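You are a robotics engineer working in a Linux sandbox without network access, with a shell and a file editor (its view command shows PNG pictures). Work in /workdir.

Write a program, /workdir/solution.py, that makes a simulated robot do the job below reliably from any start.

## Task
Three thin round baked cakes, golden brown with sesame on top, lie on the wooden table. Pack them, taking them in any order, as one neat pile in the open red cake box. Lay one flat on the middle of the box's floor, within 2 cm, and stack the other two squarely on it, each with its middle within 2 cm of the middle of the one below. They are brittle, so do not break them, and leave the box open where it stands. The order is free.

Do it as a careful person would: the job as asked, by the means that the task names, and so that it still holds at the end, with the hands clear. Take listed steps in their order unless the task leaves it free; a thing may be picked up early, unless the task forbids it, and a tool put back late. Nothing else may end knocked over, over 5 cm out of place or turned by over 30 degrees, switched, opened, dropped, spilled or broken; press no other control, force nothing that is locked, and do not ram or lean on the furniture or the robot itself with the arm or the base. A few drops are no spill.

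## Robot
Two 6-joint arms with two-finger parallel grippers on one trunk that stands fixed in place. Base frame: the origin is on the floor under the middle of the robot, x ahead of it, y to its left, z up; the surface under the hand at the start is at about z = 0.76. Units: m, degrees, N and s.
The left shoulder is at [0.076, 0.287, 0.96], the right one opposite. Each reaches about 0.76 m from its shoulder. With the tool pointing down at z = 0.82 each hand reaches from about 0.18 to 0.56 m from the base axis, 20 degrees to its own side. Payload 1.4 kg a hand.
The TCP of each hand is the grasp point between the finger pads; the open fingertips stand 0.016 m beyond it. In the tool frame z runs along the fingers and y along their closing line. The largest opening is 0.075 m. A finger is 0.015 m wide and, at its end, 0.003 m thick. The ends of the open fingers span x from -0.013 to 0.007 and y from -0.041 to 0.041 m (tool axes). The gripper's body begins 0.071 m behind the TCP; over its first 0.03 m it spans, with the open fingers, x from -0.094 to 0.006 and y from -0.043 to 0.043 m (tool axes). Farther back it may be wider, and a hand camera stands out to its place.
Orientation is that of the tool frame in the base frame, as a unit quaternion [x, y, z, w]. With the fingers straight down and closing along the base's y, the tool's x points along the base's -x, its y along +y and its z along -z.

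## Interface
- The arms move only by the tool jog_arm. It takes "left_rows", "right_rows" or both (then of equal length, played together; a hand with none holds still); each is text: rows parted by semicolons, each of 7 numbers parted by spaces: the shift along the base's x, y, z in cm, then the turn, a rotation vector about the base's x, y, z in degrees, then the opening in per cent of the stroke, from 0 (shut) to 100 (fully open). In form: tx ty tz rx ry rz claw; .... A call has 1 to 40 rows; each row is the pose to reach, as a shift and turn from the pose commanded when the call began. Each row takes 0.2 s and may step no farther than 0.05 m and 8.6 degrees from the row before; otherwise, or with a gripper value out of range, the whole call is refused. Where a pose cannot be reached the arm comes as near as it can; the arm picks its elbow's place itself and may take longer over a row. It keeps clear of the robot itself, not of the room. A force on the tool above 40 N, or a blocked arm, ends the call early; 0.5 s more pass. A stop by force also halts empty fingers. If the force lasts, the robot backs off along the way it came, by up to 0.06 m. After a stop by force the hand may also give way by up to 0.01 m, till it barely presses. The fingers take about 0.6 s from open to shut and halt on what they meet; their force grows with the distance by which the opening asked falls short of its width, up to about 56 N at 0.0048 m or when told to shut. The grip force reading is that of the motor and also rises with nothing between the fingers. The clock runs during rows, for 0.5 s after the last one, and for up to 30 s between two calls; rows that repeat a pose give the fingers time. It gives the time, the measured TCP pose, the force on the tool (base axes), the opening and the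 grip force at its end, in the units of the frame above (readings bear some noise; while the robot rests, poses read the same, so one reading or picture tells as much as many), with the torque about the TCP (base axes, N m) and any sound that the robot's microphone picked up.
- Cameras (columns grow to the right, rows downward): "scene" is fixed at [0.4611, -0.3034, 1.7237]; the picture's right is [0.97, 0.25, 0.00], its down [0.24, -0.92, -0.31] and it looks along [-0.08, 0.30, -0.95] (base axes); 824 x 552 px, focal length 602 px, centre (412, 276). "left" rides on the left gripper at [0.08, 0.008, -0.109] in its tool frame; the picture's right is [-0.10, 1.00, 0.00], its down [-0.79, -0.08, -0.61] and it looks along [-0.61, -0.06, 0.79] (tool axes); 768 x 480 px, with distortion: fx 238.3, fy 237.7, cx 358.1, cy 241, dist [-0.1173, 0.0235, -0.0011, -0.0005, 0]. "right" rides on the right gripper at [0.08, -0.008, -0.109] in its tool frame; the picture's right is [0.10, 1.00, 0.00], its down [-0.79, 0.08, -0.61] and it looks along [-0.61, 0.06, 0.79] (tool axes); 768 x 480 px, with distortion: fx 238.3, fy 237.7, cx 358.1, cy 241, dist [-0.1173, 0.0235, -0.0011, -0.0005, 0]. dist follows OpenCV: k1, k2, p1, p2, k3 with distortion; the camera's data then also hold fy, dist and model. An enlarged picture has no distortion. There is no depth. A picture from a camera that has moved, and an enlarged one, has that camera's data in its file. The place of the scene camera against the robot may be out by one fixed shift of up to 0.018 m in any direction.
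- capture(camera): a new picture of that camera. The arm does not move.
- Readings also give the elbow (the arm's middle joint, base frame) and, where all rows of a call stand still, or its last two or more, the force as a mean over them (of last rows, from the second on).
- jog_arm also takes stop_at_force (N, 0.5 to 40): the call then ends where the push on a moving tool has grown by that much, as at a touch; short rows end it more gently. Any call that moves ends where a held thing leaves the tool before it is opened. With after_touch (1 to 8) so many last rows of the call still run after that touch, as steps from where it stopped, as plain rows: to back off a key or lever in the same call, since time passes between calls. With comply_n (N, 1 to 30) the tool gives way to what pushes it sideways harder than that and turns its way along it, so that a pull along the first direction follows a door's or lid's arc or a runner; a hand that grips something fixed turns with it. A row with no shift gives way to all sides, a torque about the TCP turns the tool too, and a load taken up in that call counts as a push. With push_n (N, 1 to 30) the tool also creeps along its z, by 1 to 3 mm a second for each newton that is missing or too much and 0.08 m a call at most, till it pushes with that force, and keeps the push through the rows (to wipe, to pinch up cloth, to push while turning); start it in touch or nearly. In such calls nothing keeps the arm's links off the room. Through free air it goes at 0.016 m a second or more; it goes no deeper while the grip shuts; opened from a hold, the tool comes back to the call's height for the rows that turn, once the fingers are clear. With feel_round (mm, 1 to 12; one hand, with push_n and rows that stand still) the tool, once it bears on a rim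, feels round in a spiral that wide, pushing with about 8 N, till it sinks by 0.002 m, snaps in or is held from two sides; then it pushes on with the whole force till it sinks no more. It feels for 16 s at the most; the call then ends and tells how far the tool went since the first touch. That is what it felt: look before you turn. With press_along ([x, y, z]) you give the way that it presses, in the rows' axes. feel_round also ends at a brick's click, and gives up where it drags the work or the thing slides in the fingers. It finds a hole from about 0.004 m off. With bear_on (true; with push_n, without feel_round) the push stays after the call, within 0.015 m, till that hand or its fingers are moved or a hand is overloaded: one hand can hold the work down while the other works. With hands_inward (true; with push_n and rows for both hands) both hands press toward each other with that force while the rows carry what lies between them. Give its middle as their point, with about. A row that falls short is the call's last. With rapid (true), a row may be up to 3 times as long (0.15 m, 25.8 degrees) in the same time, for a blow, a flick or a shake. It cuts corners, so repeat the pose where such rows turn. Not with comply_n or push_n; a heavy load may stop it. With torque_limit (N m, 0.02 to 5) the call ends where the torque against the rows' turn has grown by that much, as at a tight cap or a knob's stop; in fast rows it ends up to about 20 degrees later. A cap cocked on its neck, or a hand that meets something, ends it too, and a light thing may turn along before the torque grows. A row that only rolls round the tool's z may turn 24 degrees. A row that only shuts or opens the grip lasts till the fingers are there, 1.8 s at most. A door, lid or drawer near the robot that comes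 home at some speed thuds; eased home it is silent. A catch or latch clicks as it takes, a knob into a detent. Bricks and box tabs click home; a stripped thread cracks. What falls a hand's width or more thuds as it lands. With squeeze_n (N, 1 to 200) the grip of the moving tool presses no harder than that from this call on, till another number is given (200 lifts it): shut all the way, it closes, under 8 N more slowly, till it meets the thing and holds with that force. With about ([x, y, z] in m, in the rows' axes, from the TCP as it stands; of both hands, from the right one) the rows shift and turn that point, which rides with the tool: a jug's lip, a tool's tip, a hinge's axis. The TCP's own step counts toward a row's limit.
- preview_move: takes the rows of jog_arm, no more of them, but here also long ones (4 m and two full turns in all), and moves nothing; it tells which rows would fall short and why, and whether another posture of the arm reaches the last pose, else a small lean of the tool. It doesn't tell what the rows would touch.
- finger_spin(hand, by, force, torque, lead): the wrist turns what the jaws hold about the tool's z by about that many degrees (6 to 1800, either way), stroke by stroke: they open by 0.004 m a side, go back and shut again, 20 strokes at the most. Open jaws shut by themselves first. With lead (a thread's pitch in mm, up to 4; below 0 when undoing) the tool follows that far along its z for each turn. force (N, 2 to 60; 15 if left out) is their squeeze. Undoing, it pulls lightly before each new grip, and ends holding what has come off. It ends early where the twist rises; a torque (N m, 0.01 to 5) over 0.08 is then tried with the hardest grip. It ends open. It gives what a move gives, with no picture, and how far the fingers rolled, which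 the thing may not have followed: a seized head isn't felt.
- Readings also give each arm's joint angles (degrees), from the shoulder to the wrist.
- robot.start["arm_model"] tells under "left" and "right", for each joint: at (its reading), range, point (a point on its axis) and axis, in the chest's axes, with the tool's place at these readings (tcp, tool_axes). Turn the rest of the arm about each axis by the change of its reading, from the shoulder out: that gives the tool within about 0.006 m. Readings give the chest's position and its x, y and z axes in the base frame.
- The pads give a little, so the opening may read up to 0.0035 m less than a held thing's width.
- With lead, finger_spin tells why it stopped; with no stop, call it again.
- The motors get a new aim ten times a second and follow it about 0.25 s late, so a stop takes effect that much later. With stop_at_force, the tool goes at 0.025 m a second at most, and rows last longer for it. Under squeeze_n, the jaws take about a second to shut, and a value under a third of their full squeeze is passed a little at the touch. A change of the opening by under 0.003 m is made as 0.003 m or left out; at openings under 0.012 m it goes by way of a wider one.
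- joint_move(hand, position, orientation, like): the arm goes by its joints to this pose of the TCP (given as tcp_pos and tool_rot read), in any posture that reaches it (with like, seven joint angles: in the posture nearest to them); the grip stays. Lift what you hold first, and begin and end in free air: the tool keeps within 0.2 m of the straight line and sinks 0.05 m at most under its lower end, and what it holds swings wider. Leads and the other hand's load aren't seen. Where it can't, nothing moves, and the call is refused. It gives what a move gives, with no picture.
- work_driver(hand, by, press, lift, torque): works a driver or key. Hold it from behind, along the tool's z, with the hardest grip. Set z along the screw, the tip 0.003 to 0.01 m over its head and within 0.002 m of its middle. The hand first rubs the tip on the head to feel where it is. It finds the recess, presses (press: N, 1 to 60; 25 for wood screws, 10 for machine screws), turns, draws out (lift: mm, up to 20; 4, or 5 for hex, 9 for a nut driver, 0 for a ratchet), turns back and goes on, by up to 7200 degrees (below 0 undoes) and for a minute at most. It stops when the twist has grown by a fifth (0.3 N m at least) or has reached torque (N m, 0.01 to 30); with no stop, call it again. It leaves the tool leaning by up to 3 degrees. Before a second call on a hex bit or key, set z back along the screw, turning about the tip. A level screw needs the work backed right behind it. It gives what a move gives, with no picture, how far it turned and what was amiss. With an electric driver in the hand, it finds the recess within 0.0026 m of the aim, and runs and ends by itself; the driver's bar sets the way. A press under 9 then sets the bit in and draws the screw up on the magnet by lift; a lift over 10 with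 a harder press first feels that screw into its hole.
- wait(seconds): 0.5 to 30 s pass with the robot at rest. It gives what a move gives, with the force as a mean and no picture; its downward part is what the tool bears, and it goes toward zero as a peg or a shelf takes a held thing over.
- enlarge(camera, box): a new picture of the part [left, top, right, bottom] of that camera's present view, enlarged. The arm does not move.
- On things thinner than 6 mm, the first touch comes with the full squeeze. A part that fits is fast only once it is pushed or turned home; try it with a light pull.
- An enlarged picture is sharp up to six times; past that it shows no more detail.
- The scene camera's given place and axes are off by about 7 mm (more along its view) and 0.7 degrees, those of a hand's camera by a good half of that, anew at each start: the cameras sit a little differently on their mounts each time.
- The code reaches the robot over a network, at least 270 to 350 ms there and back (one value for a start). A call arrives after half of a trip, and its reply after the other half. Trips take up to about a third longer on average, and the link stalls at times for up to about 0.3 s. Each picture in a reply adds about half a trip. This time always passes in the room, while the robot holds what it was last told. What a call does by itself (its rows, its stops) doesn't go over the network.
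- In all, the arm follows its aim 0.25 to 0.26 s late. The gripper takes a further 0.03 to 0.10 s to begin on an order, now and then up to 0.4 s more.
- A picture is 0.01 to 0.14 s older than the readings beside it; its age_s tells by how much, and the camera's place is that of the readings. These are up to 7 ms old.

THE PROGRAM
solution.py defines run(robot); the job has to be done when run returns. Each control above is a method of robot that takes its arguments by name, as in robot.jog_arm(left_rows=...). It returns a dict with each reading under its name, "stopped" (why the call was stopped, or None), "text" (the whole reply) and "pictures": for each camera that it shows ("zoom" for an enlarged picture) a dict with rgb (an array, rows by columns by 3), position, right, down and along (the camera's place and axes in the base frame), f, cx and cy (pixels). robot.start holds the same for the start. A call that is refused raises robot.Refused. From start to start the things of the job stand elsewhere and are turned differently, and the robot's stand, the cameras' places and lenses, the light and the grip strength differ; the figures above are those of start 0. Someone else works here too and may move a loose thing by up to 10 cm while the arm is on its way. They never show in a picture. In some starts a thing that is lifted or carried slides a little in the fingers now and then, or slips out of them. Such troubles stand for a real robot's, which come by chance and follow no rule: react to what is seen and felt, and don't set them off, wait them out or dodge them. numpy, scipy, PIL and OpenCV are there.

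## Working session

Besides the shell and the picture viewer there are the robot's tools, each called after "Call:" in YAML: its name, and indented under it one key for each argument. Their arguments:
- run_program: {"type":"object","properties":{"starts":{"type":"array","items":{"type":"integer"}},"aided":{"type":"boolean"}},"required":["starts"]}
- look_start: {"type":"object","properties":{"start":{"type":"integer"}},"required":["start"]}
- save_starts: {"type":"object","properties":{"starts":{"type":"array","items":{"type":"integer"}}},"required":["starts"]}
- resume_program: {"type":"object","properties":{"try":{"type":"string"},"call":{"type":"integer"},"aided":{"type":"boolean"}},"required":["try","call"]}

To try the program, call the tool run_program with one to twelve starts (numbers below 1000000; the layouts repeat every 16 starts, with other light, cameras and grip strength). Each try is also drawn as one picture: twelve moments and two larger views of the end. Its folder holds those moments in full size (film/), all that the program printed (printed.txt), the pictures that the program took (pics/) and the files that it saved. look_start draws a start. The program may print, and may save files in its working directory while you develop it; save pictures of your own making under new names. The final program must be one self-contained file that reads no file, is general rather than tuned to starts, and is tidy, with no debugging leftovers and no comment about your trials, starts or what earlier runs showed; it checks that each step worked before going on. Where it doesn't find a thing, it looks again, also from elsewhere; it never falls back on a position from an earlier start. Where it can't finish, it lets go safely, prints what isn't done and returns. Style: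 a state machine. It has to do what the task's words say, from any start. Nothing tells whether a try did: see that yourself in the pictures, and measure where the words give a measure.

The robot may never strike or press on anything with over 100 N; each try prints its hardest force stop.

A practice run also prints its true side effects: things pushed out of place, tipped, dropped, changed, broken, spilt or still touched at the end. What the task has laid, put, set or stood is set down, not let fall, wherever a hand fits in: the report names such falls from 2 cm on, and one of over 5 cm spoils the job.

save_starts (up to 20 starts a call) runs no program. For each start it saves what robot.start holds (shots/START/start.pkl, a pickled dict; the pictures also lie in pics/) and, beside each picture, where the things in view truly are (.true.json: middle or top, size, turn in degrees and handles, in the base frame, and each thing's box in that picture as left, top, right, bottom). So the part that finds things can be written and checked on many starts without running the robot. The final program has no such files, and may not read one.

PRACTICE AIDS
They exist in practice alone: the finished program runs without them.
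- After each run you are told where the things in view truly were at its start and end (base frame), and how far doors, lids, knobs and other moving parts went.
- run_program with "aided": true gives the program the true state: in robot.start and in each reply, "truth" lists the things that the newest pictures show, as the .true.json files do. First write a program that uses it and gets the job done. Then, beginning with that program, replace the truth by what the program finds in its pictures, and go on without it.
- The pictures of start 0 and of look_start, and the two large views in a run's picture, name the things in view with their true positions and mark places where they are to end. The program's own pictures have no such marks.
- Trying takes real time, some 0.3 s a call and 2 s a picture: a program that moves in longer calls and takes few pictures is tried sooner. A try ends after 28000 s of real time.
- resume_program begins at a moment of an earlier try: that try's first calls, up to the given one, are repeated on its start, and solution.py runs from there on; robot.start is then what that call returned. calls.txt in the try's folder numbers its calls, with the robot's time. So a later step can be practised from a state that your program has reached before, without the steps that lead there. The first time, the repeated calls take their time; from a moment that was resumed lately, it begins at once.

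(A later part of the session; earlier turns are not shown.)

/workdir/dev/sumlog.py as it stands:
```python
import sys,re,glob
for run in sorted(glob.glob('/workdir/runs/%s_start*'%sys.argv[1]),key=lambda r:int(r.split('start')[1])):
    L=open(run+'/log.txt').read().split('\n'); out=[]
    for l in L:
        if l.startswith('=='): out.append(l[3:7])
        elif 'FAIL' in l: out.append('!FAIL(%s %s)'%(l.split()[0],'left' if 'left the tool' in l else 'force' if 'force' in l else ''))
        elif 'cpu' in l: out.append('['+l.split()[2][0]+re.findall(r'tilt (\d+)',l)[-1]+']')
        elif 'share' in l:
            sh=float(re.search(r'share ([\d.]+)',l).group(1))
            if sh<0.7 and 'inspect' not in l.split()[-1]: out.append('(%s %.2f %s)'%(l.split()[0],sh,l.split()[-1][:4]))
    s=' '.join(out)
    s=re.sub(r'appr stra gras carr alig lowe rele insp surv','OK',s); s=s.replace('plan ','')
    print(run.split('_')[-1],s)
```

Call:
run_program:
  starts: [48,49,50,51,52,53,54,55,56,57,58,59]

```text
start 48: the program ran to its end; ended at 175 s after 96 calls; force stops 0; side effects: none; picture: runs/025_start48/film.png
truly, at the start (base frame, m): baked cake middle [0.354, 0.189, 0.768], turned -10.0 degrees; cake box top [0.581, 0.028, 0.761], turned -149.0 degrees; baked cake middle [0.357, 0.083, 0.768], turned -22.0 degrees; baked cake middle [0.359, -0.318, 0.768], turned -102.0 degrees; cake box middle [0.581, 0.028, 0.785], turned -149.0 degrees; cake box lid middle [0.631, -0.056, 0.903], turned to 98.1 degrees (shut 0.0, open 105.0)
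truly, at the end (base frame, m): baked cake middle [0.582, 0.029, 0.77], turned -9.0 degrees; cake box top [0.581, 0.028, 0.761], turned -149.0 degrees; baked cake middle [0.585, 0.028, 0.786], turned -14.0 degrees; baked cake middle [0.584, 0.03, 0.801], turned -83.0 degrees
truly, parts that move: cake box lid turns from 0 (shut) to 105 (open) degrees: 98.1 at the start, 98.1 to 98.1 on the way, 98.1 at the end

start 49: the program ran to its end; ended at 178 s after 93 calls; force stops 0; side effects: none; picture: runs/025_start49/film.png
truly, at the start (base frame, m): baked cake middle [0.336, 0.113, 0.768], turned -162.0 degrees; cake box top [0.624, -0.047, 0.761], turned 148.0 degrees; baked cake middle [0.327, -0.03, 0.768], turned 143.0 degrees; baked cake middle [0.43, -0.221, 0.768], turned -10.0 degrees; cake box lid middle [0.572, -0.131, 0.903], turned to 98.1 degrees (shut 0.0, open 105.0); cake box middle [0.624, -0.047, 0.785], turned 148.0 degrees
truly, at the end (base frame, m): baked cake middle [0.628, -0.049, 0.77], turned 162.0 degrees; cake box top [0.624, -0.047, 0.761], turned 148.0 degrees; baked cake middle [0.632, -0.053, 0.786], turned -135.0 degrees; baked cake middle [0.63, -0.053, 0.801], turned -18.0 degrees; dough tray middle [0.632, 0.464, 0.776], turned 6.0 degrees
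truly, parts that move: cake box lid turns from 0 (shut) to 105 (open) degrees: 98.1 at the start, 98.1 to 98.1 on the way, 98.1 at the end

start 50: the program ran to its end; ended at 252 s after 133 calls; force stops 0; side effects: none; picture: runs/025_start50/film.png
truly, at the start (base frame, m): baked cake middle [0.347, 0.149, 0.768], turned -70.0 degrees; cake box top [0.674, 0.049, 0.761], turned 31.0 degrees; baked cake middle [0.421, -0.018, 0.768], turned 135.0 degrees; baked cake middle [0.435, -0.217, 0.768], turned -112.0 degrees; cake box lid middle [0.623, 0.132, 0.903], turned to 98.1 degrees (shut 0.0, open 105.0); cake box middle [0.674, 0.049, 0.785], turned 31.0 degrees
truly, at the end (base frame, m): baked cake middle [0.669, 0.05, 0.77], turned -13.0 degrees; cake box top [0.674, 0.049, 0.761], turned 31.0 degrees; baked cake middle [0.673, 0.055, 0.786], turned -157.0 degrees; baked cake middle [0.668, 0.056, 0.801], turned -81.0 degrees
truly, parts that move: cake box lid turns from 0 (shut) to 105 (open) degrees: 98.1 at the start, 98.1 to 101.5 on the way, 101.5 at the end

start 51: the program ran to its end; ended at 173 s after 92 calls; force stops 0; side effects: none; picture: runs/025_start51/film.png
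truly, at the start (base frame, m): baked cake middle [0.305, 0.194, 0.768], turned -58.0 degrees; cake box top [0.664, 0.058, 0.761], turned -54.0 degrees; baked cake middle [0.354, 0.075, 0.768], turned 156.0 degrees; baked cake middle [0.334, -0.199, 0.768], turned -150.0 degrees; cake box middle [0.664, 0.058, 0.785], turned -54.0 degrees
truly, at the end (base frame, m): baked cake middle [0.667, 0.057, 0.77], turned 143.0 degrees; cake box top [0.664, 0.058, 0.761], turned -54.0 degrees; baked cake middle [0.662, 0.059, 0.786], turned -13.0 degrees; baked cake middle [0.664, 0.059, 0.801], turned -111.0 degrees; dough log middle [0.614, 0.66, 0.775]; raw cake middle [0.599, -0.694, 0.777]; dough tray middle [0.632, 0.564, 0.776], turned 6.0 degrees
truly, parts that move: cake box lid turns from 0 (shut) to 105 (open) degrees: 98.1 at the start, 98.1 to 98.1 on the way, 98.1 at the end

start 52: the program ran to its end; ended at 167 s after 94 calls; force stops 0; side effects: none; picture: runs/025_start52/film.png
truly, at the start (base frame, m): baked cake middle [0.475, 0.197, 0.768], turned -98.0 degrees; cake box top [0.674, 0.002, 0.761], turned -141.0 degrees; baked cake middle [0.434, -0.069, 0.768], turned 168.0 degrees; baked cake middle [0.367, -0.255, 0.768], turned -178.0 degrees; cake box lid middle [0.736, -0.074, 0.903], turned to 98.1 degrees (shut 0.0, open 105.0); cake box middle [0.674, 0.002, 0.785], turned -141.0 degrees
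truly, at the end (base frame, m): baked cake middle [0.678, 0.003, 0.77], turned 168.0 degrees; cake box top [0.674, 0.002, 0.761], turned -141.0 degrees; baked cake middle [0.68, 0.004, 0.786], turned 166.0 degrees; baked cake middle [0.681, 0.002, 0.801], turned -106.0 degrees
truly, parts that move: cake box lid turns from 0 (shut) to 105 (open) degrees: 98.1 at the start, 98.1 to 98.1 on the way, 98.1 at the end

start 53: the program ran to its end; ended at 201 s after 108 calls; force stops 0; side effects: none; picture: runs/025_start53/film.png
truly, at the start (base frame, m): baked cake middle [0.368, 0.161, 0.768], turned 95.0 degrees; cake box top [0.59, -0.018, 0.761], turned -44.0 degrees; baked cake middle [0.383, 0.036, 0.768], turned 46.0 degrees; baked cake middle [0.429, -0.27, 0.768], turned 68.0 degrees; cake box middle [0.59, -0.018, 0.785], turned -44.0 degrees; cake box lid middle [0.658, 0.052, 0.903], turned to 98.1 degrees (shut 0.0, open 105.0)
truly, at the end (base frame, m): baked cake middle [0.588, -0.018, 0.77], turned 85.0 degrees; cake box top [0.59, -0.018, 0.761], turned -44.0 degrees; baked cake middle [0.591, -0.017, 0.786], turned 22.0 degrees; baked cake middle [0.593, -0.024, 0.801], turned 88.0 degrees
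truly, parts that move: cake box lid turns from 0 (shut) to 105 (open) degrees: 98.1 at the start, 98.1 to 98.1 on the way, 98.1 at the end

start 54: the program ran to its end; ended at 172 s after 90 calls; force stops 0; side effects: none; picture: runs/025_start54/film.png
truly, at the start (base frame, m): baked cake middle [0.376, 0.104, 0.768], turned 130.0 degrees; cake box top [0.657, -0.033, 0.761], turned 149.0 degrees; baked cake middle [0.344, -0.097, 0.768], turned -26.0 degrees; baked cake middle [0.342, -0.228, 0.768], turned 96.0 degrees; cake box lid middle [0.606, -0.117, 0.903], turned to 98.1 degrees (shut 0.0, open 105.0); cake box middle [0.657, -0.033, 0.785], turned 149.0 degrees
truly, at the end (base frame, m): baked cake middle [0.653, -0.031, 0.77], turned 134.0 degrees; cake box top [0.657, -0.033, 0.761], turned 149.0 degrees; baked cake middle [0.655, -0.032, 0.786], turned -14.0 degrees; baked cake middle [0.656, -0.034, 0.801], turned 105.0 degrees
truly, parts that move: cake box lid turns from 0 (shut) to 105 (open) degrees: 98.1 at the start, 98.1 to 98.1 on the way, 98.1 at the end

start 55: the program ran to its end; ended at 302 s after 155 calls; force stops 0; side effects: none; picture: runs/025_start55/film.png
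truly, at the start (base frame, m): baked cake middle [0.354, 0.097, 0.768], turned -91.0 degrees; cake box top [0.707, 0.018, 0.761], turned 173.0 degrees; baked cake middle [0.328, -0.035, 0.768], turned -9.0 degrees; baked cake middle [0.374, -0.135, 0.768], turned 131.0 degrees; cake box lid middle [0.696, -0.08, 0.903], turned to 98.1 degrees (shut 0.0, open 105.0)
truly, at the end (base frame, m): baked cake middle [0.707, 0.024, 0.77], turned -70.0 degrees; cake box top [0.707, 0.018, 0.761], turned 173.0 degrees; baked cake middle [0.704, 0.024, 0.786], turned 18.0 degrees; baked cake middle [0.701, 0.025, 0.801], turned 144.0 degrees; dough log middle [0.664, 0.61, 0.775]
truly, parts that move: cake box lid turns from 0 (shut) to 105 (open) degrees: 98.1 at the start, 98.1 to 98.1 on the way, 98.1 at the end

start 56: the program ran to its end; ended at 193 s after 99 calls; force stops 0; side effects: none; picture: runs/025_start56/film.png
truly, at the start (base frame, m): baked cake middle [0.343, 0.183, 0.768], turned 3.0 degrees; cake box top [0.571, 0.054, 0.761], turned -85.0 degrees; baked cake middle [0.333, 0.071, 0.768], turned 156.0 degrees; baked cake middle [0.477, -0.156, 0.768], turned -106.0 degrees; cake box middle [0.571, 0.054, 0.785], turned -85.0 degrees; cake box lid middle [0.669, 0.063, 0.903], turned to 98.1 degrees (shut 0.0, open 105.0)
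truly, at the end (base frame, m): baked cake middle [0.571, 0.053, 0.77], turned -90.0 degrees; cake box top [0.571, 0.054, 0.761], turned -85.0 degrees; baked cake middle [0.569, 0.051, 0.786], turned 148.0 degrees; baked cake middle [0.571, 0.05, 0.801], turned 5.0 degrees; dough log middle [0.664, 0.61, 0.775]
truly, parts that move: cake box lid turns from 0 (shut) to 105 (open) degrees: 98.1 at the start, 98.1 to 98.1 on the way, 98.1 at the end

start 57: the program ran to its end; ended at 208 s after 108 calls; force stops 0; side effects: none; picture: runs/025_start57/film.png
truly, at the start (base frame, m): baked cake middle [0.355, 0.094, 0.768], turned 178.0 degrees; cake box top [0.674, -0.018, 0.761], turned -85.0 degrees; baked cake middle [0.474, 0.112, 0.768], turned -21.0 degrees; baked cake middle [0.424, -0.181, 0.768], turned -45.0 degrees; cake box middle [0.674, -0.018, 0.785], turned -85.0 degrees
truly, at the end (base frame, m): baked cake middle [0.678, -0.014, 0.77], turned -56.0 degrees; cake box top [0.674, -0.018, 0.761], turned -85.0 degrees; baked cake middle [0.682, -0.015, 0.786], turned -33.0 degrees; baked cake middle [0.681, -0.018, 0.801], turned 156.0 degrees
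truly, parts that move: cake box lid turns from 0 (shut) to 105 (open) degrees: 98.1 at the start, 98.1 to 98.1 on the way, 98.1 at the end

start 58: the program ran to its end; ended at 180 s after 98 calls; force stops 0; side effects: none; picture: runs/025_start58/film.png
truly, at the start (base frame, m): baked cake middle [0.45, 0.103, 0.768], turned -35.0 degrees; cake box top [0.64, -0.002, 0.761], turned -128.0 degrees; baked cake middle [0.385, -0.067, 0.768], turned -163.0 degrees; baked cake middle [0.422, -0.165, 0.768], turned 82.0 degrees; cake box middle [0.64, -0.002, 0.785], turned -128.0 degrees; cake box lid middle [0.718, -0.062, 0.903], turned to 98.1 degrees (shut 0.0, open 105.0)
truly, at the end (base frame, m): baked cake middle [0.636, -0.005, 0.77], turned -45.0 degrees; cake box top [0.64, -0.002, 0.761], turned -128.0 degrees; baked cake middle [0.635, -0.001, 0.786], turned -147.0 degrees; baked cake middle [0.639, -0.003, 0.801], turned 82.0 degrees
truly, parts that move: cake box lid turns from 0 (shut) to 105 (open) degrees: 98.1 at the start, 98.1 to 98.1 on the way, 98.1 at the end

start 59: the program ran to its end; ended at 162 s after 90 calls; force stops 0; side effects: none; picture: runs/025_start59/film.png
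truly, at the start (base frame, m): baked cake middle [0.358, 0.097, 0.768], turned -93.0 degrees; cake box top [0.629, -0.047, 0.761], turned -53.0 degrees; baked cake middle [0.389, -0.068, 0.768], turned 100.0 degrees; baked cake middle [0.422, -0.254, 0.768], turned -41.0 degrees; cake box middle [0.629, -0.047, 0.785], turned -53.0 degrees; cake box lid middle [0.708, 0.011, 0.903], turned to 98.1 degrees (shut 0.0, open 105.0)
truly, at the end (base frame, m): baked cake middle [0.634, -0.042, 0.77], turned -24.0 degrees; cake box top [0.629, -0.047, 0.761], turned -53.0 degrees; baked cake middle [0.637, -0.044, 0.786], turned 89.0 degrees; baked cake middle [0.636, -0.043, 0.801], turned -98.0 degrees; dough log middle [0.614, 0.61, 0.775]; dough tray middle [0.632, 0.514, 0.776], turned 6.0 degrees; dough log middle [0.607, 0.681, 0.776]; raw cake middle [0.599, -0.744, 0.777]
truly, parts that move: cake box lid turns from 0 (shut) to 105 (open) degrees: 98.1 at the start, 98.1 to 98.1 on the way, 98.1 at the end
```

```bash
cd /workdir/dev; python3 sumlog.py 025 | grep -v "^start\(48\|49\|51\|52\|54\|58\|59\)"; grep -n "cpu\|^== \(carry\|align\|lower\|release\|inspect\|survey\)\|^  t\|box share" ../runs/025_start50/log.txt | awk '/== carry/{p=1} /cpu/{print; p=0} p' | sed 's/w 0.*//; s/  */ /g' | cut -c1-140 | head -100
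```

```text
start50 surv [l58] gaug [l58] appr stra gras !FAIL(t34.7 left) with surv [l60] appr stra gras !FAIL(t68.8 left) with surv [l60] appr stra gras carr alig (box 0.62 o019) lowe rele insp surv [l58] appr stra gras carr alig (cake 0.68 o028) (box 0.63 o029) lowe rele insp (box 0.69 o030) surv [l58] appr stra gras carr alig (box 0.62 o041) lowe rele insp (box 0.61 o042) surv [l58] fini
start53 surv [r35] gaug [r35] OK [r40] appr stra gras !FAIL(t89.2 left) with surv [r40] OK [l40] gaug [l40] OK [l40] fini
start55 surv [l55] gaug [l58] OK [l60] appr surv [l60] appr stra gras carr alig (box 0.66 o020) lowe rele insp surv [l60] appr stra gras !FAIL(t160.4 left) with surv [l60] appr stra gras !FAIL(t197.1 left) with surv [l60] appr stra gras carr !FAIL(t236.9 left) with surv [l60] OK [l60] fini
start56 surv [r40] gaug [r40] OK [r40] appr stra (cake 0.23 o014) with surv [r40] OK [l30] gaug [l30] OK [l30] fini
start57 surv [r50] gaug [r50] OK [r50] appr stra gras !FAIL(t89.7 left) with surv [r50] OK [r50] OK [r50] fini
7: cpu 0.8 left 0.01 [446.7 -4.8 760. ] hd -32 tilt 48 | 3.78 [700.9 60.1 761. ] hd 9 tilt 58 |
13: cpu 0.8 left 0.01 [446.7 -4.8 760. ] hd -35 tilt 48 | 3.41 [700.9 60.1 761. ] hd 14 tilt 58 |
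40: cpu 0.7 left 0.07 [441.1 -1.6 760. ] hd -24 tilt 48 | 3.76 [700.9 60.1 761. ] hd 13 tilt 60 |
68: cpu 0.8 left 0.10 [372.8 162. 760. ] hd -46 tilt 48 | 3.81 [700.9 60.1 761. ] hd 13 tilt 60 |
91:== carry
92: t111.7 l n23 at [692. 59.2 879.1] lag [-0.8 1. 2.7] [-0.3 -0.3 0.3] F [-7.6, 4.4, -1.3] 
93:== align
96: box share 0.62 hand moves [-0.5 -3.7 -0.1] [ 1.9 0.6 -0.5] o019_box.jpg
99:== lower
100: t115.8 l n7 at [690. 53.2 819.5] lag [-0.9 -3. 8.1] [ 0.4 0.1 -0.2] F [0.0, -1.7, 1.3] 
101: t117.8 l n4 at [690.2 57.7 800.4] lag [-0.7 -2.8 8.2] [ 0.4 0.2 -0.2] F [-1.7, 0.8, 2.0] 
102: t120.1 l n5 at [689.5 58.4 785.8] lag [-1.3 -1.8 6.6] [ 0.5 0.3 -0.1] F [-0.9, -0.7, 1.0] 
104:== release
105: t121.7 l n1 at [691. 57.5 787. ] lag [ 0.2 -2.7 7.8] [ 0. -0.3 -0.1] F [1.1, -0.7, 2.0] 
106: t124.2 l n6 at [687.6 59.6 812.7] lag [ -3.2 -0.6 -11.5] [ 0.6 0.7 -0.2] F [2.5, -1.9, -1.8] 
107: t126.2 l n6 at [690.1 58.6 891.8] lag [ -2.7 0.5 -14.6] [0.6 1. 0. ] F [-9.2, 5.8, -2.7] 
108:== inspect
109: box share 0.74 hand moves [2.7 5.4 1.2] [-1.1 1.8 -1. ] o020_box.jpg
114:== survey
115: t133.8 l n23 at [268.8 517.9 999.3] lag [-1.2 -2.1 -0.7] [0.3 0.1 0.2] F [-0.4, -1.7, -1.5] 
119: cpu 0.9 left 0.06 [435.7 2.8 760. ] hd -48 tilt 48 | 2.56 [699.1 63.1 777. ] hd 14 tilt 58 |
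138:== carry
139: t164.8 l n21 at [688.8 60.9 879.3] lag [-2.2 -0.1 3.1] [ 0.2 -0.2 0.1] F [-7.6, 4.8, -1.3] 
140:== align
143: box share 0.63 hand moves [ 0.9 -1.9 0.5] [0.2 0.3 1. ] o029_box.jpg
146:== lower
147: t168.8 l n7 at [691.4 58.8 820.2] lag [-1.1 -1.6 4.2] [-0.2 -0.1 0.2] F [0.5, -1.4, 0.7] 
148: t170.8 l n3 at [689.9 60.8 807.4] lag [-1.3 -1.6 6.4] [-0.3 -0. 0.1] F [1.4, -0.7, 0.9] 
149: t173.3 l n6 at [691.6 60.2 796.1] lag [ 0.2 -2.2 10.3] [-0.5 -0.3 -0.1] F [-4.8, 1.4, 2.8] 
151:== release
152: t175.8 l n1 at [691. 58.7 796.9] lag [-0.4 -3.7 11.1] [-0.5 -0.3 -0.1] F [0.9, -0.4, -0.3] 
153: t178.2 l n6 at [687.5 62.9 814.6] lag [ -3.9 0.5 -16.2] [ 0.5 1.1 -0. ] F [0.1, -0.4, -2.1] 
154: t180.3 l n6 at [691.5 61.6 893. ] lag [ 0.6 0.6 -13.2] [ 0.6 0.9 -0.1] F [6.7, -4.0, -1.6] 
155:== inspect
156: box share 0.69 hand moves [ 0.7 -1.4 1.7] [ 0.6 1.9 -0.9] o030_box.jpg
163:== survey
164: t188.2 l n23 at [ 271.5 519.1 1002.4] lag [ 1.5 -0.9 2.4] [0.4 0.4 0.1] F [-2.6, -4.2, -4.7] 
168: cpu 0.6 left 0.45 [ 460.9 -204.1 760. ] hd -18 tilt 48 | 2.14 [699.4 63.4 793. ] hd 14 tilt 58 |
193:== carry
194: t227.3 l n20 at [687.8 59.7 879.8] lag [-1.1 -2.8 3.5] [-0.2 -0.1 -0.5] F [-7.3, 4.0, -0.6] 
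195:== align
198: box share 0.71 hand moves [3.1 0.9 2. ] [ 0.1 1.7 -1.1] o040_box.jpg
200: t230.3 l n2 at [687.6 64.9 870.2] lag [-2.9 -0.8 -8.2] [ 0.9 1.4 -0.5] F [5.2, -2.5, 0.2] 
201: box share 0.62 hand moves [ 0.3 2.6 -0.5] [0.3 0.1 0.2] o041_box.jpg
204:== lower
205: t233.0 l n4 at [691.5 64.1 852.9] lag [-0.5 0.8 5.7] [ 0.2 0.2 -0.1] F [0.9, -0.7, 0.4] 
206: t235.2 l n5 at [688.1 63.6 822.5] lag [-1.5 1.4 3. ] [ 0.2 0.4 -0. ] F [-6.2, 4.2, 1.2] 
207: t237.3 l n4 at [690.5 62.5 817.5] lag [-0.2 0.9 8.3] [-0. -0.1 0.4] F [-5.8, 3.1, 1.7] 
209:== release
210: t239.4 l n1 at [691. 63. 817.8] lag [0.3 1.4 8.6] [-0. -0.1 0.4] F [0.2, 0.8, -0.6] 
211: t241.9 l n6 at [689.1 63.7 840.2] lag [ -1.6 2.1 -14. ] [0.6 1.1 0.4] F [0.5, 1.2, -2.6] 
212: t243.6 l n4 at [687.8 64.6 892.6] lag [ -1.1 2. -13.8] [0.5 0.9 0.3] F [-2.7, 2.4, -2.8] 
213:== inspect
214: box share 0.61 hand moves [2. 0.9 0.3] [-0.2 0.4 -0.6] o042_box.jpg
223:== survey
224: t251.6 l n23 at [270.3 518.9 997.5] lag [ 0.3 -1.1 -2.5] [0.7 0.3 0.2] F [-1.0, -1.7, -1.6] 
228: cpu 0.0 left 0.45 [ 462.3 -213.2 760. ] hd -18 tilt 48 | 2.60 [696.6 64.5 793. ] hd 14 tilt 58 |
```

```bash
cd /workdir/dev; python3 - <<'EOF'
import re,glob,collections
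d=collections.defaultdict(list)
for f in glob.glob('/workdir/runs/0[12]*_start*/log.txt'):
    b=int(f.split('/')[-2][:3]); s=int(f.split('start')[1].split('/')[0])
    if b not in(19,20,21,25): continue
    c=[(m[0][0],float(m[1]),float(m[2])) for m in re.findall(r'cpu \S+ (\w+) ([\d.]+) .*?\| ([\d.]+) ',open(f).read())]
    w=max(c[1:],key=lambda x:x[1]+x[2]); d[s%16].append('%s%.1f+%.1f'%w)
for k in sorted(d): print(k,*d[k])
EOF
```

```text
0 r0.1+0.0 r0.2+0.0 r0.2+0.1
1 l0.4+0.2 l0.3+0.2 l0.3+0.2
2 r0.0+0.7 r0.1+0.6 l0.1+3.8
3 l0.5+0.3 l0.5+0.2 l0.5+0.1
4 r0.2+0.5 r0.2+0.5 r0.1+0.9
5 r0.0+0.0 l0.0+0.1 r0.1+0.0
6 l0.4+0.5 l0.4+0.5 l0.4+0.4
7 l0.0+1.8 l0.0+1.7 l0.0+1.6
8 r0.0+0.0 r0.0+0.0 r0.0+0.0
9 r0.2+0.3 r0.2+0.4 r0.1+0.3
10 l0.2+0.1 l0.2+0.2 l0.2+0.1
11 r0.2+0.1 r0.2+0.1 r0.2+0.1
12 r0.2+0.1 r0.2+0.1
13 r0.3+0.2 r0.3+0.2
14 l0.3+0.2 l0.5+0.0
15 r0.0+0.1 r0.1+0.0
```

```bash
cd /workdir/dev && wc -l p*.py && cat p3_plan.py && cat build.sh
```

```text
  444 p1_vision.py
  191 p2_motion.py
  119 p3_plan.py
  412 p4_job.py
   78 p9_log.py
 1244 total


# ---------------------------------------------------------------- planning

UP = np.array([0.0, 0.0, 1.0])
FINGER_CORNER = np.array([0.007, 0.0, 0.016])   # the lowest point of a tilted finger, in the tool frame
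TIP_GAP, GRIP_DEPTH = 0.002, 0.002              # that corner holds a cake this far above its foot and past its middle
RUN_UP = 0.025                                  # the fingers come down this far behind their grip, then slide in
CARRY_Z = TABLE_Z + BOX_H + 0.03                # the level of a carried cake's foot
SAG_FROM, SAG_SLOPE = 0.5, 0.1                  # stretched out beyond this, an arm sinks by about so much per metre
PICK_TILT = 48                                  # beyond this the hand's camera comes near the table
TILTS = (25, 30, 35, 40, 45, 50, 55, 58, 60)    # the more the hand tilts, the farther it reaches
HELD = circle(CAKE_R - 0.008, 0.008, 12)

Grip = collections.namedtuple("Grip", "cost spot heading tilt")


def ahead(heading):
    return rot_z(heading)[:, 0]


def headroom(grip):
    """How far the hand must stay above its grip to keep its camera off the table."""
    camera = hand_pose(grip.spot + TIP_GAP * UP, grip.heading, grip.tilt).apply(CAMERA[:3] - FINGER_CORNER)
    return max(0.0, TABLE_Z + CAMERA[3] + 0.002 - camera[2])


def grip_pose(grip, back=0.0, up=0.0):
    """The hand that holds a cake at the grip's spot, drawn back and raised by so much."""
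    mat = hand_pose(grip.spot, grip.heading, grip.tilt).mat
    corner = grip.spot + (TIP_GAP + max(up, headroom(grip))) * UP + (GRIP_DEPTH - back) * ahead(grip.heading)
    return Pose(corner - mat @ FINGER_CORNER, mat)


def raised(grip, back=0.0):
    sag = SAG_SLOPE * max(0.0, norm(grip.spot[:2]) - SAG_FROM)
    return grip_pose(grip, back, CARRY_Z + sag - grip.spot[2])


def crowding(margin, least, plenty):
    """A cost that grows as a margin shrinks from plenty to the least that will do."""
    return np.inf if margin < least else (max(0.0, plenty - margin) / (plenty - least)) ** 2


def room(arm, poses, box, cakes=(), held=None):
    """The least reach to spare, and the least gap to the box and the cakes, over these poses."""
    spare = gap = np.inf
    for pose in poses:
        reach, points, radii = arm.posture(pose)
        if held is not None:
            points = np.vstack([points, pose.apply(held.apply(HELD))])
            radii = np.r_[radii, np.full(len(HELD), 0.008)]
        spare = min(spare, reach)
        gap = min([gap, box_gap(box, points, radii)] + [cake_gap(cake, points, radii) for cake in cakes])
    return spare, gap


def plan_place(arm, box, spot, tilt, cakes, slack):
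    """The best way to set a cake down at the spot, or up to the slack nearer to the arm."""
    bearing, best = arm.bearing(spot), Grip(np.inf, spot, 0, tilt)
    for short in np.unique([0, slack / 2, slack]):
        for turn in range(-36, 37, 6):
            grip = Grip(0, spot - short * ahead(bearing), bearing + turn, tilt)
            if arm.posture(grip_pose(grip))[0] < 0.003:
                continue
            spare, gap = room(arm, steps([raised(grip), grip_pose(grip)], 0.02) + [raised(grip)], box, cakes)
            cost = (crowding(spare, 0.003, 0.025) + 2 * crowding(gap, 0.003, 0.02) + (short / 0.015) ** 2
                    + (turn / 90) ** 2 + (max(0, tilt - 35) / 30) ** 2 + (headroom(grip) / 0.014) ** 2)
            best = min(best, grip._replace(cost=cost), key=lambda g: g.cost)
    return best


def plan_pick(arm, box, spot, tilt, cakes, tried):
    """The best way to take the cake at the spot: if that can be, a new one, and with the box in the camera's view."""
    bearing, best = arm.bearing(spot), Grip(np.inf, spot, 0, tilt)
    for turn in range(-72, 73, 6) if headroom(best) < 0.003 else []:
        grip = Grip(0, spot, bearing + turn, tilt)
        spare, gap = room(arm, [grip_pose(grip), grip_pose(grip, RUN_UP), raised(grip, RUN_UP), raised(grip)], box, cakes)
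        sight = (box.pos - grip_pose(grip).apply(CAMERA[:3])) @ rot_z(grip.heading)
        aside = abs(np.degrees(np.arctan2(sight[1], sight[0])))
        repeats = sum(norm(spot - old.spot) < 0.02 and abs(grip.heading - old.heading) < 10 for old in tried)
        cost = (crowding(spare, 0.003, 0.025) + 2 * crowding(gap, 0.003, 0.025) + (turn / 70) ** 2
                + min(0.5, (max(0, aside - 30) / 40) ** 2) + 0.2 * repeats ** 2)
        best = min(best, grip._replace(cost=cost), key=lambda g: g.cost)
    return best


def plan_route(arm, start, goal, box, held=None):
    """Poses that lead to the goal round the lid and the robot's trunk, by a stopover near each end. Or None."""
    def stopovers(end, up):
        bearing, rise = arm.bearing(end.pos), max(0.0, min(start.pos[2], goal.pos[2]) + up - end.pos[2])
        heading = np.degrees(np.arctan2(end.mat[0, 1], end.mat[1, 1]))
        facing = rot_z(bearing + heading) @ end.mat
        ways = [back * ahead(bearing) for back in (-0.08, 0.05, 0.1, 0.16, 0.22, 0.28)]
        if norm((end.pos - box.pos)[:2]) < BOX_A:
            ways += [back * box.mat[:, 0] * np.sign(box.mat[:, 0] @ ahead(bearing)) for back in (0.1, 0.16, 0.22)]
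        return [end.shifted(rise * UP)] + [Pose(end.pos - way + rise * UP, mat) for way in ways for mat in (end.mat, facing)]

    routes = [[out, into, goal] for up in (0.0, 0.07, 0.2)
              for out, into in itertools.product(stopovers(start, up), stopovers(goal, up))]
    fits = functools.lru_cache(None)(lambda pose: room(arm, [pose], box, held=held))
    spare_at_ends, gap_at_ends = np.minimum(fits(start), fits(goal))
    least_spare, least_gap = min(0.002, spare_at_ends - 0.004), min(0.008, gap_at_ends - 0.002)

    def penalty(spare, gap):
        return 0.1 * crowding(spare, least_spare, 0.005) + 0.4 * crowding(gap, least_gap, min(0.035, gap_at_ends))

    def floor(route):
        length = sum(distance(a, b) for a, b in zip([start] + route, route))
        return length, length + penalty(*np.min([fits(pose) for pose in route], axis=0))

    best, least = None, np.inf
    for (length, bound), route in sorted(zip(map(floor, routes), routes), key=lambda option: option[0][1]):
        if bound >= least - 0.02:
            break
        cost = length + penalty(*room(arm, steps([start] + route, 0.02), box, held=held))
        if cost < least:
            best, least = route, cost
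    return best
cd /workdir/dev
if [ "$1" = final ]; then cat p1_vision.py p2_motion.py p3_plan.py p4_job.py > ../solution.py
else cat p1_vision.py p2_motion.py p3_plan.py p4_job.py p9_log.py $1 > ../solution.py; fi
python3 -m py_compile ../solution.py && python3 -m pyflakes ../solution.py 2>/dev/null | head
```

```bash
cd /workdir/dev && cat p4_job.py
```

```text
# ---------------------------------------------------------------- the job

CAKES = 3
ROUNDS = 30          # the job is given up after so many surveys
SQUEEZE = 4.0        # N: enough to carry a cake, too little to mark it
SQUARE = 0.018       # a cake that lies farther than this from its place is laid again
TABLE = np.array([0.55, 0.0]), (0.35, 0.6)   # the middle and the half sizes of the part that is searched

# How far the box may show from where a camera expects it: a shift and a turn.
FROM_ABOVE = np.array([0.02, 0.02, 0.015, 0.012, 0.012, 0.15])
FIRST_LOOK = np.array([0.03, 0.03, 0.03, 0.1, 0.1, 0.1])
NEXT_LOOK = np.array([0.015, 0.015, 0.008, 0.025, 0.025, 0.025])


class Job:
    """A state machine: each state is a method that returns the next state, or None at the end.

    One cake:  survey, plan, (gauge,) approach, straddle, grasp, carry, align, lower, release, inspect.
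    Trouble:   withdraw with an empty hand, put_back with a full one; peer and search for what is missing.
    """

    def __init__(self, robot):
        self.robot = robot
        self.arms = [Arm(robot, "left"), Arm(robot, "right")]
        self.box = self.scene_lift = None
        self.loose = []                   # the feet of the cakes still to be laid
        self.pile = []                    # the feet of the cakes laid, in the box's frame
        self.cleared = []                 # where on the table they lay
        self.tried = {arm: [] for arm in self.arms}
        self.pick = self.place = self.error_at_pick = None
        self.held = None                  # the pose of the cake in the hand, in the tool frame
        self.rounds, self.trouble = 0, "the robot refused its orders"

    def run(self):
        state, refusals = self.survey, 0
        while state and refusals < 5:
            try:
                state = state()
            except self.robot.Refused:
                refusals += 1
                state = self.put_back if self.held else self.withdraw
        if len(self.pile) < CAKES:
            print(f"Not done: {self.trouble}. {len(self.pile)} of {CAKES} cakes lie squarely in the pile.")

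    # ------------------------------------------------------------ looking

    def scene(self):
        view = View(self.robot.capture(camera="scene")["pictures"]["scene"])
        view.pose = view.pose.shifted(UP * (self.scene_lift or 0.0))
        return view

    def locate_box(self, view):
        """Bring the box's place up to date from the scene camera's view. True if the box shows."""
        seen, share = fit_box(view, self.box, self.box, FROM_ABOVE) if self.box else (None, 0.0)
        seen = seen if share > 0.4 else find_box(view, FROM_ABOVE)
        if seen is None:
            return False
        if self.scene_lift is None:
            self.scene_lift = TABLE_Z - seen.pos[2]
            view.pose = view.pose.shifted(UP * self.scene_lift)
        if self.box is None or distance(self.box, on_table(seen)) > 0.008:
            self.set_box(seen)
        return True

    def set_box(self, seen):
        """The box stands here now. An arm that isn't carrying a cake has to be gauged by it anew."""
        self.box = on_table(seen)
        for arm in self.arms:
            arm.gauged = arm.gauged and arm is self.arm and self.held is not None

    def in_box(self, point):
        return np.all(np.abs(self.box.local(point)[:2]) < (BOX_A, BOX_B))

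    def cakes_on_table(self, view, spread=level_spread(0.005, 0.002)):
        found = find_cakes(view, TABLE_Z, *TABLE, spread)
        return [on_table(cake).pos for cake, _ in found if not self.in_box(cake.pos)]

    def unknown(self, cakes):
        return [cake for cake in cakes if all(apart(cake, known) > 0.025 for known in self.loose)]

    def take_bearings(self, view):
        """Correct the arm's error, and the view's place with it, by where the box shows. True if it does."""
        arm = self.arm
        seen, share = refind_box(view, self.box, NEXT_LOOK if arm.gauged else FIRST_LOOK)
        correction = self.box @ seen.inverse()
        hand = correction.apply(arm.pose.pos)
        if share < 0.55 or norm(hand - arm.pose.pos) > (0.035 if arm.gauged else 0.07):
            return False
        arm.shift, arm.twist = hand - arm.read.pos, correction.mat @ arm.twist
        view.pose = correction @ view.pose
        return True

    def clear_of_box(self, view, point):
        return view.without(screens(self.box, view.pose.pos, point + CAKE_H / 2 * UP))

    def sight_cake(self, *spreads):
        """Measure the cake to be taken against the hand. True if it shows."""
        arm, spot = self.arm, self.pick.spot
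        view = self.clear_of_box(arm.glance(spot), spot)
        for spread in spreads:
            cake, share = fit_cake(view, Pose(spot), spread)
            if share > 0.6:
                arm.shift = arm.shift + (spot[2] - cake.pos[2]) * UP
                self.pick = self.pick._replace(spot=np.append(cake.pos[:2], spot[2]))
                return True
        return False

    def read_pile(self):
        """From over the box: find the pile's top, and list as loose what lies amiss in there. True if all is clear."""
        arm, floor = self.arm, self.box.pos + CARD * UP
        wide = arm.glance()
        if not self.take_bearings(wide):
            return False
        axis = self.box.apply(self.pile[-1]) if self.pile else floor
        view = self.clear_of_box(arm.glance(axis, 0.1), axis)
        level, top = find_top(view, axis, floor[2], min(CAKES, len(self.pile) + 1))
        self.loose = [cake for cake in self.loose if not self.in_box(cake)]
        if top is not None:
            del self.pile[level:]
            if apart(top, self.box.apply(self.pile[-1]) if self.pile else floor) < SQUARE:
                self.pile.append(self.box.local(top))
            else:
                self.loose.append(top)
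        elif self.pile:
            return False
        if len(self.pile) + len(self.loose) < CAKES:
            found = find_cakes(self.clear_of_box(wide, floor), floor[2], floor, (0.12, 0.12), level_spread(0.006, 0.002))
            self.loose += self.unknown([np.append(cake.pos[:2], floor[2]) for cake, _ in found
                                        if self.in_box(cake.pos) and (top is None or apart(cake.pos, top) > 0.06)])
        return True

    # ------------------------------------------------------------ moving

    def travel(self, arm, goal, stride):
        route = plan_route(arm, arm.pose, goal, self.box, self.held) if self.box else [goal]
        return route is not None and arm.move(*route, stride=stride, rest=1)

    def park(self, but=None):
        for arm in self.arms:
            home = hand_pose([0.27, arm.sign * 0.52, 1.0], arm.sign * 40, 15)
            if arm is not but and distance(arm.pose, home) > 0.06:
                self.travel(arm, home, 0.035)

    def visit(self, arm, goal):
        """Bring this arm to the goal, with the other one out of its way."""
        self.arm = arm
        self.park(but=arm)
        return self.travel(arm, goal, 0.03)

    def holds(self):
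        return self.arm.width > 1.5 * CAKE_R and self.arm.squeeze > 1.5

    def others(self, spot):
        """The loose cakes but the one at this spot."""
        return [cake for cake in self.loose if apart(cake, spot) > CAKE_R]

    def plan_place(self, arm, tilt):
        """How to lay the next cake: on the floor's middle, or on the pile and a little towards that middle."""
        spot = self.pile[-1] * (0.7, 0.7, 1) + CAKE_H * UP if self.pile else CARD * UP
        outside = [cake for cake in self.loose if not self.in_box(cake)]
        return plan_place(arm, self.box, self.box.apply(spot), tilt, outside, 0.006 if self.pile else 0.01)

    def plan_relay(self, arm, tilt):
        """How to lay a cake, for the other arm, where one lay that has been packed."""
        places = [plan_place(arm, self.box, spot, tilt, self.loose, 0.0) for spot in self.cleared
                  if tilt < PICK_TILT and all(apart(spot, cake) > 3 * CAKE_R for cake in self.loose)]
        return min(places, key=lambda place: place.cost, default=Grip(np.inf, None, 0, tilt))

    def choose(self, way_to_lay):
        """Settle on the best arm, cake and grips for laying a cake that way. True if there are any."""
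        cakes, options = [cake for cake in self.loose if self.in_box(cake)] or self.loose, []
        for arm, tilt in itertools.product(self.arms, TILTS):
            place = way_to_lay(arm, tilt)
            for cake in cakes if np.isfinite(place.cost) else []:
                beside = [foot for foot in map(self.box.apply, self.pile) if apart(foot, cake) > 1.5 * CAKE_R]
                pick_tilt = tilt if self.in_box(cake) else min(tilt, PICK_TILT)
                pick = plan_pick(arm, self.box, cake, pick_tilt, self.others(cake) + beside, self.tried[arm])
                options.append((place.cost + pick.cost + 0.2 * (not arm.gauged), arm, pick, place))
        for cost, arm, pick, place in sorted(options, key=lambda option: option[0])[:15]:
            held = grip_pose(pick).inverse() @ Pose(pick.spot)
            if (np.isfinite(cost) and plan_route(arm, arm.pose, raised(pick, RUN_UP), self.box)
                    and plan_route(arm, raised(pick), raised(place), self.box, held)):
                self.arm, self.pick, self.place = arm, pick, place
                return True
        return False

    def replan_place(self):
        """Fit the way of laying the held cake to what is known by now. True if there is one."""
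        places = (self.plan_place(self.arm, tilt) for tilt in TILTS if tilt >= self.place.tilt)
        place = next((place for place in places if np.isfinite(place.cost)), None)
        self.place = place or self.place
        return place is not None

    def release_pose(self):
        pose = grip_pose(self.place)
        miss = self.place.spot - pose.apply(self.held.pos)
        return pose.shifted([miss[0], miss[1], max(miss[2], -0.003)])

    # ------------------------------------------------------------ states

    def survey(self):
        """Both hands stand back, and the scene camera counts the cakes."""
        self.rounds += 1
        if self.rounds > ROUNDS and len(self.pile) < CAKES:
            return self.give_up("too many tries have failed")
        self.park()
        view = self.scene()
        if not self.locate_box(view):
            self.loose = []
            return self.search
        self.loose = self.cakes_on_table(view)
        return self.plan if len(self.loose) + len(self.pile) == CAKES else self.peer

    def peer(self):
        """The count is wrong: look into the box."""
        places = [(self.plan_place(arm, tilt), arm) for arm in self.arms for tilt in TILTS if arm.gauged]
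        for place, arm in sorted(places, key=lambda option: option[0].cost)[:3]:
            if np.isfinite(place.cost) and self.visit(arm, raised(place, 0.01)) and self.read_pile():
                return self.plan if len(self.loose) + len(self.pile) >= CAKES else self.search
        return self.survey if self.pile else self.search

    def search(self):
        """Look for what is missing with the hands' cameras, from one place after another."""
        for (x, y, inward, tilt), arm in itertools.product([(0.3, 0.2, 0, 8), (0.45, 0.34, 30, 18)], self.arms):
            if len(self.loose) + len(self.pile) >= CAKES:
                break
            if not self.visit(arm, hand_pose([x, arm.sign * y, 1.02], -arm.sign * inward, tilt)):
                continue
            view = arm.glance()
            if self.box is None or not self.take_bearings(view):
                seen = find_box(view, FIRST_LOOK)
                if seen is None:
                    continue
                self.set_box(seen)
                self.take_bearings(view)
            self.loose += self.unknown(self.cakes_on_table(view, level_spread(0.008, 0.004)))
        if self.box is None:
            return self.give_up("the box is not to be found")
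        return self.plan if self.loose or len(self.pile) == CAKES else self.give_up("a cake is not to be found")

    def plan(self):
        """Choose the cake, the arm and its grips. What lies amiss in the box goes first."""
        if len(self.pile) == CAKES:
            return self.finish
        if self.choose(self.plan_place):
            return self.approach if self.arm.gauged else self.gauge
        for arm in self.arms:
            if not arm.gauged:
                self.arm = arm
                return self.gauge
        return self.approach if self.choose(self.plan_relay) else self.give_up("no arm can bring a cake into the box")

    def gauge(self):
        """Measure the arm's error by the box, and the place of its camera by its fingers."""
        arm = self.arm
        for back, up, aside in [(0.2, 0.17, 0), (0.24, 0.2, 20), (0.24, 0.2, -20)]:
            heading = arm.bearing(self.box.pos) + aside
            if self.visit(arm, hand_pose(self.box.pos - back * ahead(heading) + up * UP, heading, 40)):
                if self.take_bearings(arm.glance()) and arm.mount_share:
                    arm.gauged, arm.error_at_box = True, (arm.shift, arm.twist)
                    return self.plan
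        return self.survey

    def approach(self):
        """Hover over the cake, and see that it and the rest still lie where they did."""
        arm, box = self.arm, self.box
        self.tried[arm].append(self.pick)
        if not self.visit(arm, raised(self.pick, RUN_UP)):
            return self.survey
        view = self.scene()
        if self.locate_box(view) and (self.box is not box or self.unknown(self.cakes_on_table(view))):
            return self.survey
        self.take_bearings(arm.glance())
        if not self.sight_cake(level_spread(0.007, 0.004), level_spread(0.012, 0.004)):
            return self.survey
        _, gap = room(arm, [grip_pose(self.pick, RUN_UP), grip_pose(self.pick)], box, self.others(self.pick.spot))
        return self.straddle if gap > 0 else self.survey

    def straddle(self):
        """Come down behind the cake and slide the fingers round it, looking before each step."""
        arm = self.arm
        if not arm.move(grip_pose(self.pick, RUN_UP, 0.028), stride=0.015, rest=2):
            return self.withdraw
        walled = self.in_box(self.pick.spot)   # from low down, the box's wall hides such a cake
        for back, up in [(RUN_UP, 0.008), (0.0, 0.005)]:
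            if not (self.sight_cake(level_spread(0.004, 0.002)) or walled) or not arm.ease(grip_pose(self.pick, back, up)):
                return self.withdraw
        if not (self.sight_cake(level_spread(0.003, 0.002)) or walled):
            return self.withdraw
        arm.ease(grip_pose(self.pick), within=(0.003, 0.003, 0.002), tries=2)
        return self.grasp

    def grasp(self):
        """Close gently, and lift only if the fingers stand as wide as the cake's middle."""
        arm = self.arm
        arm.grip(0, squeeze_n=SQUEEZE)
        if not self.holds() or not -0.005 < arm.width - 2 * CAKE_R < 0.003:
            return self.withdraw
        self.held = Pose(arm.pose.local(self.pick.spot) * (1, 0, 1), arm.pose.mat.T)
        self.error_at_pick = arm.shift, arm.twist
        lifted = arm.move(raised(self.pick), stride=0.01)
        if not self.holds():
            return self.withdraw
        return self.carry if lifted else self.put_back

    def carry(self):
        """Bring the cake over its place."""
        arm = self.arm
        packing = self.in_box(self.place.spot)
        self.locate_box(self.scene())
        if packing:
            arm.shift, arm.twist = arm.error_at_box
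        arrived = (not packing or self.replan_place()) and self.travel(arm, raised(self.place), 0.02)
        if not self.holds():
            return self.withdraw
        if not arrived:
            return self.put_back
        return self.align if packing else self.lower

    def align(self):
        """See how the cake sits in the fingers and the hand over the box, and centre it."""
        arm, box = self.arm, self.box
        view = arm.glance(arm.pose.apply(self.held.pos))
        view.pose = arm.pose.inverse() @ view.pose
        cake, share = max((fit_cake(view, self.held, np.array([slide, 0.0007, slide, 0.03, 0.1, 0.03]))
                           for slide in (0.004, 0.008)), key=lambda fit: fit[1])
        if share > 0.6:
            self.held = cake
        for _ in range(4):
            if not self.take_bearings(arm.glance().without([(arm.pose @ self.held).apply(CAKE_MESH)])):
                self.locate_box(self.scene())
                return self.put_back if self.box is box else self.carry
            if arm.posture(self.release_pose())[0] < 0:
                self.replan_place()
            miss = arm.miss(self.release_pose()) * (1, 1, 0, 1, 1, 1)
            if norm(miss[:3]) < 0.007 and norm(miss[3:]) < 0.04:
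                break
            arm.step(miss, 0.01)
            if not self.holds():
                return self.withdraw
        arm.error_at_box = arm.shift, arm.twist
        return self.lower

    def lower(self):
        """Set the cake down, ever more slowly. It is let go only where it belongs."""
        arm, goal = self.arm, self.release_pose()
        for height, stride in [(0.024, 0.01), (0.01, 0.006), (-0.003, 0.003)]:
            miss = arm.miss(goal.shifted(height * UP))
            followed = miss[2] > -0.002 or arm.step(miss, stride)
            if not self.holds():
                return self.withdraw
            if not followed:
                break
        if self.place is self.pick or np.all(np.abs(arm.miss(goal)[:3]) < 0.012):
            return self.release
        arm.move(raised(self.place), stride=0.01)
        return self.put_back

    def release(self):
        """Open the fingers and rise straight up."""
        arm = self.arm
        arm.grip(100)
        self.held = None
        self.loose = self.others(self.pick.spot)
        arm.step(np.r_[0.045 * UP, 0, 0, 0], 0.008)
        arm.move(raised(self.place).shifted(0.03 * UP), stride=0.015)
        if not self.in_box(self.place.spot):
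            return self.survey
        if not self.in_box(self.pick.spot):
            self.cleared.append(self.pick.spot)
        return self.inspect

    def inspect(self):
        """Count the cake only if it is seen to lie on its level and in its place."""
        amiss = self.read_pile() and any(self.in_box(cake) for cake in self.loose)
        self.rounds += amiss
        return self.plan if amiss and self.rounds <= ROUNDS else self.survey

    def put_back(self):
        """Lay the held cake down where it was taken, or else on what is under it."""
        arm = self.arm
        if not self.holds():
            return self.withdraw
        arm.shift, arm.twist = self.error_at_pick
        self.place = self.pick
        if self.travel(arm, raised(self.pick), 0.02):
            return self.lower
        if self.holds():
            arm.move(arm.pose.shifted((TABLE_Z - arm.pose.apply(self.held.pos)[2]) * UP), stride=0.005, stop_at_force=8)
        return self.withdraw

    def withdraw(self):
        """Open the hand and rise clear."""
        arm = self.arm
        arm.grip(100)
        self.held = None
        arm.move(arm.pose.shifted(max(0.0, CARRY_Z + 0.02 - arm.pose.pos[2]) * UP), stride=0.012)
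        return self.survey

    def give_up(self, trouble):
        self.trouble = trouble
        return self.finish

    def finish(self):
        self.park()


def run(robot):
    Job(robot).run()
```

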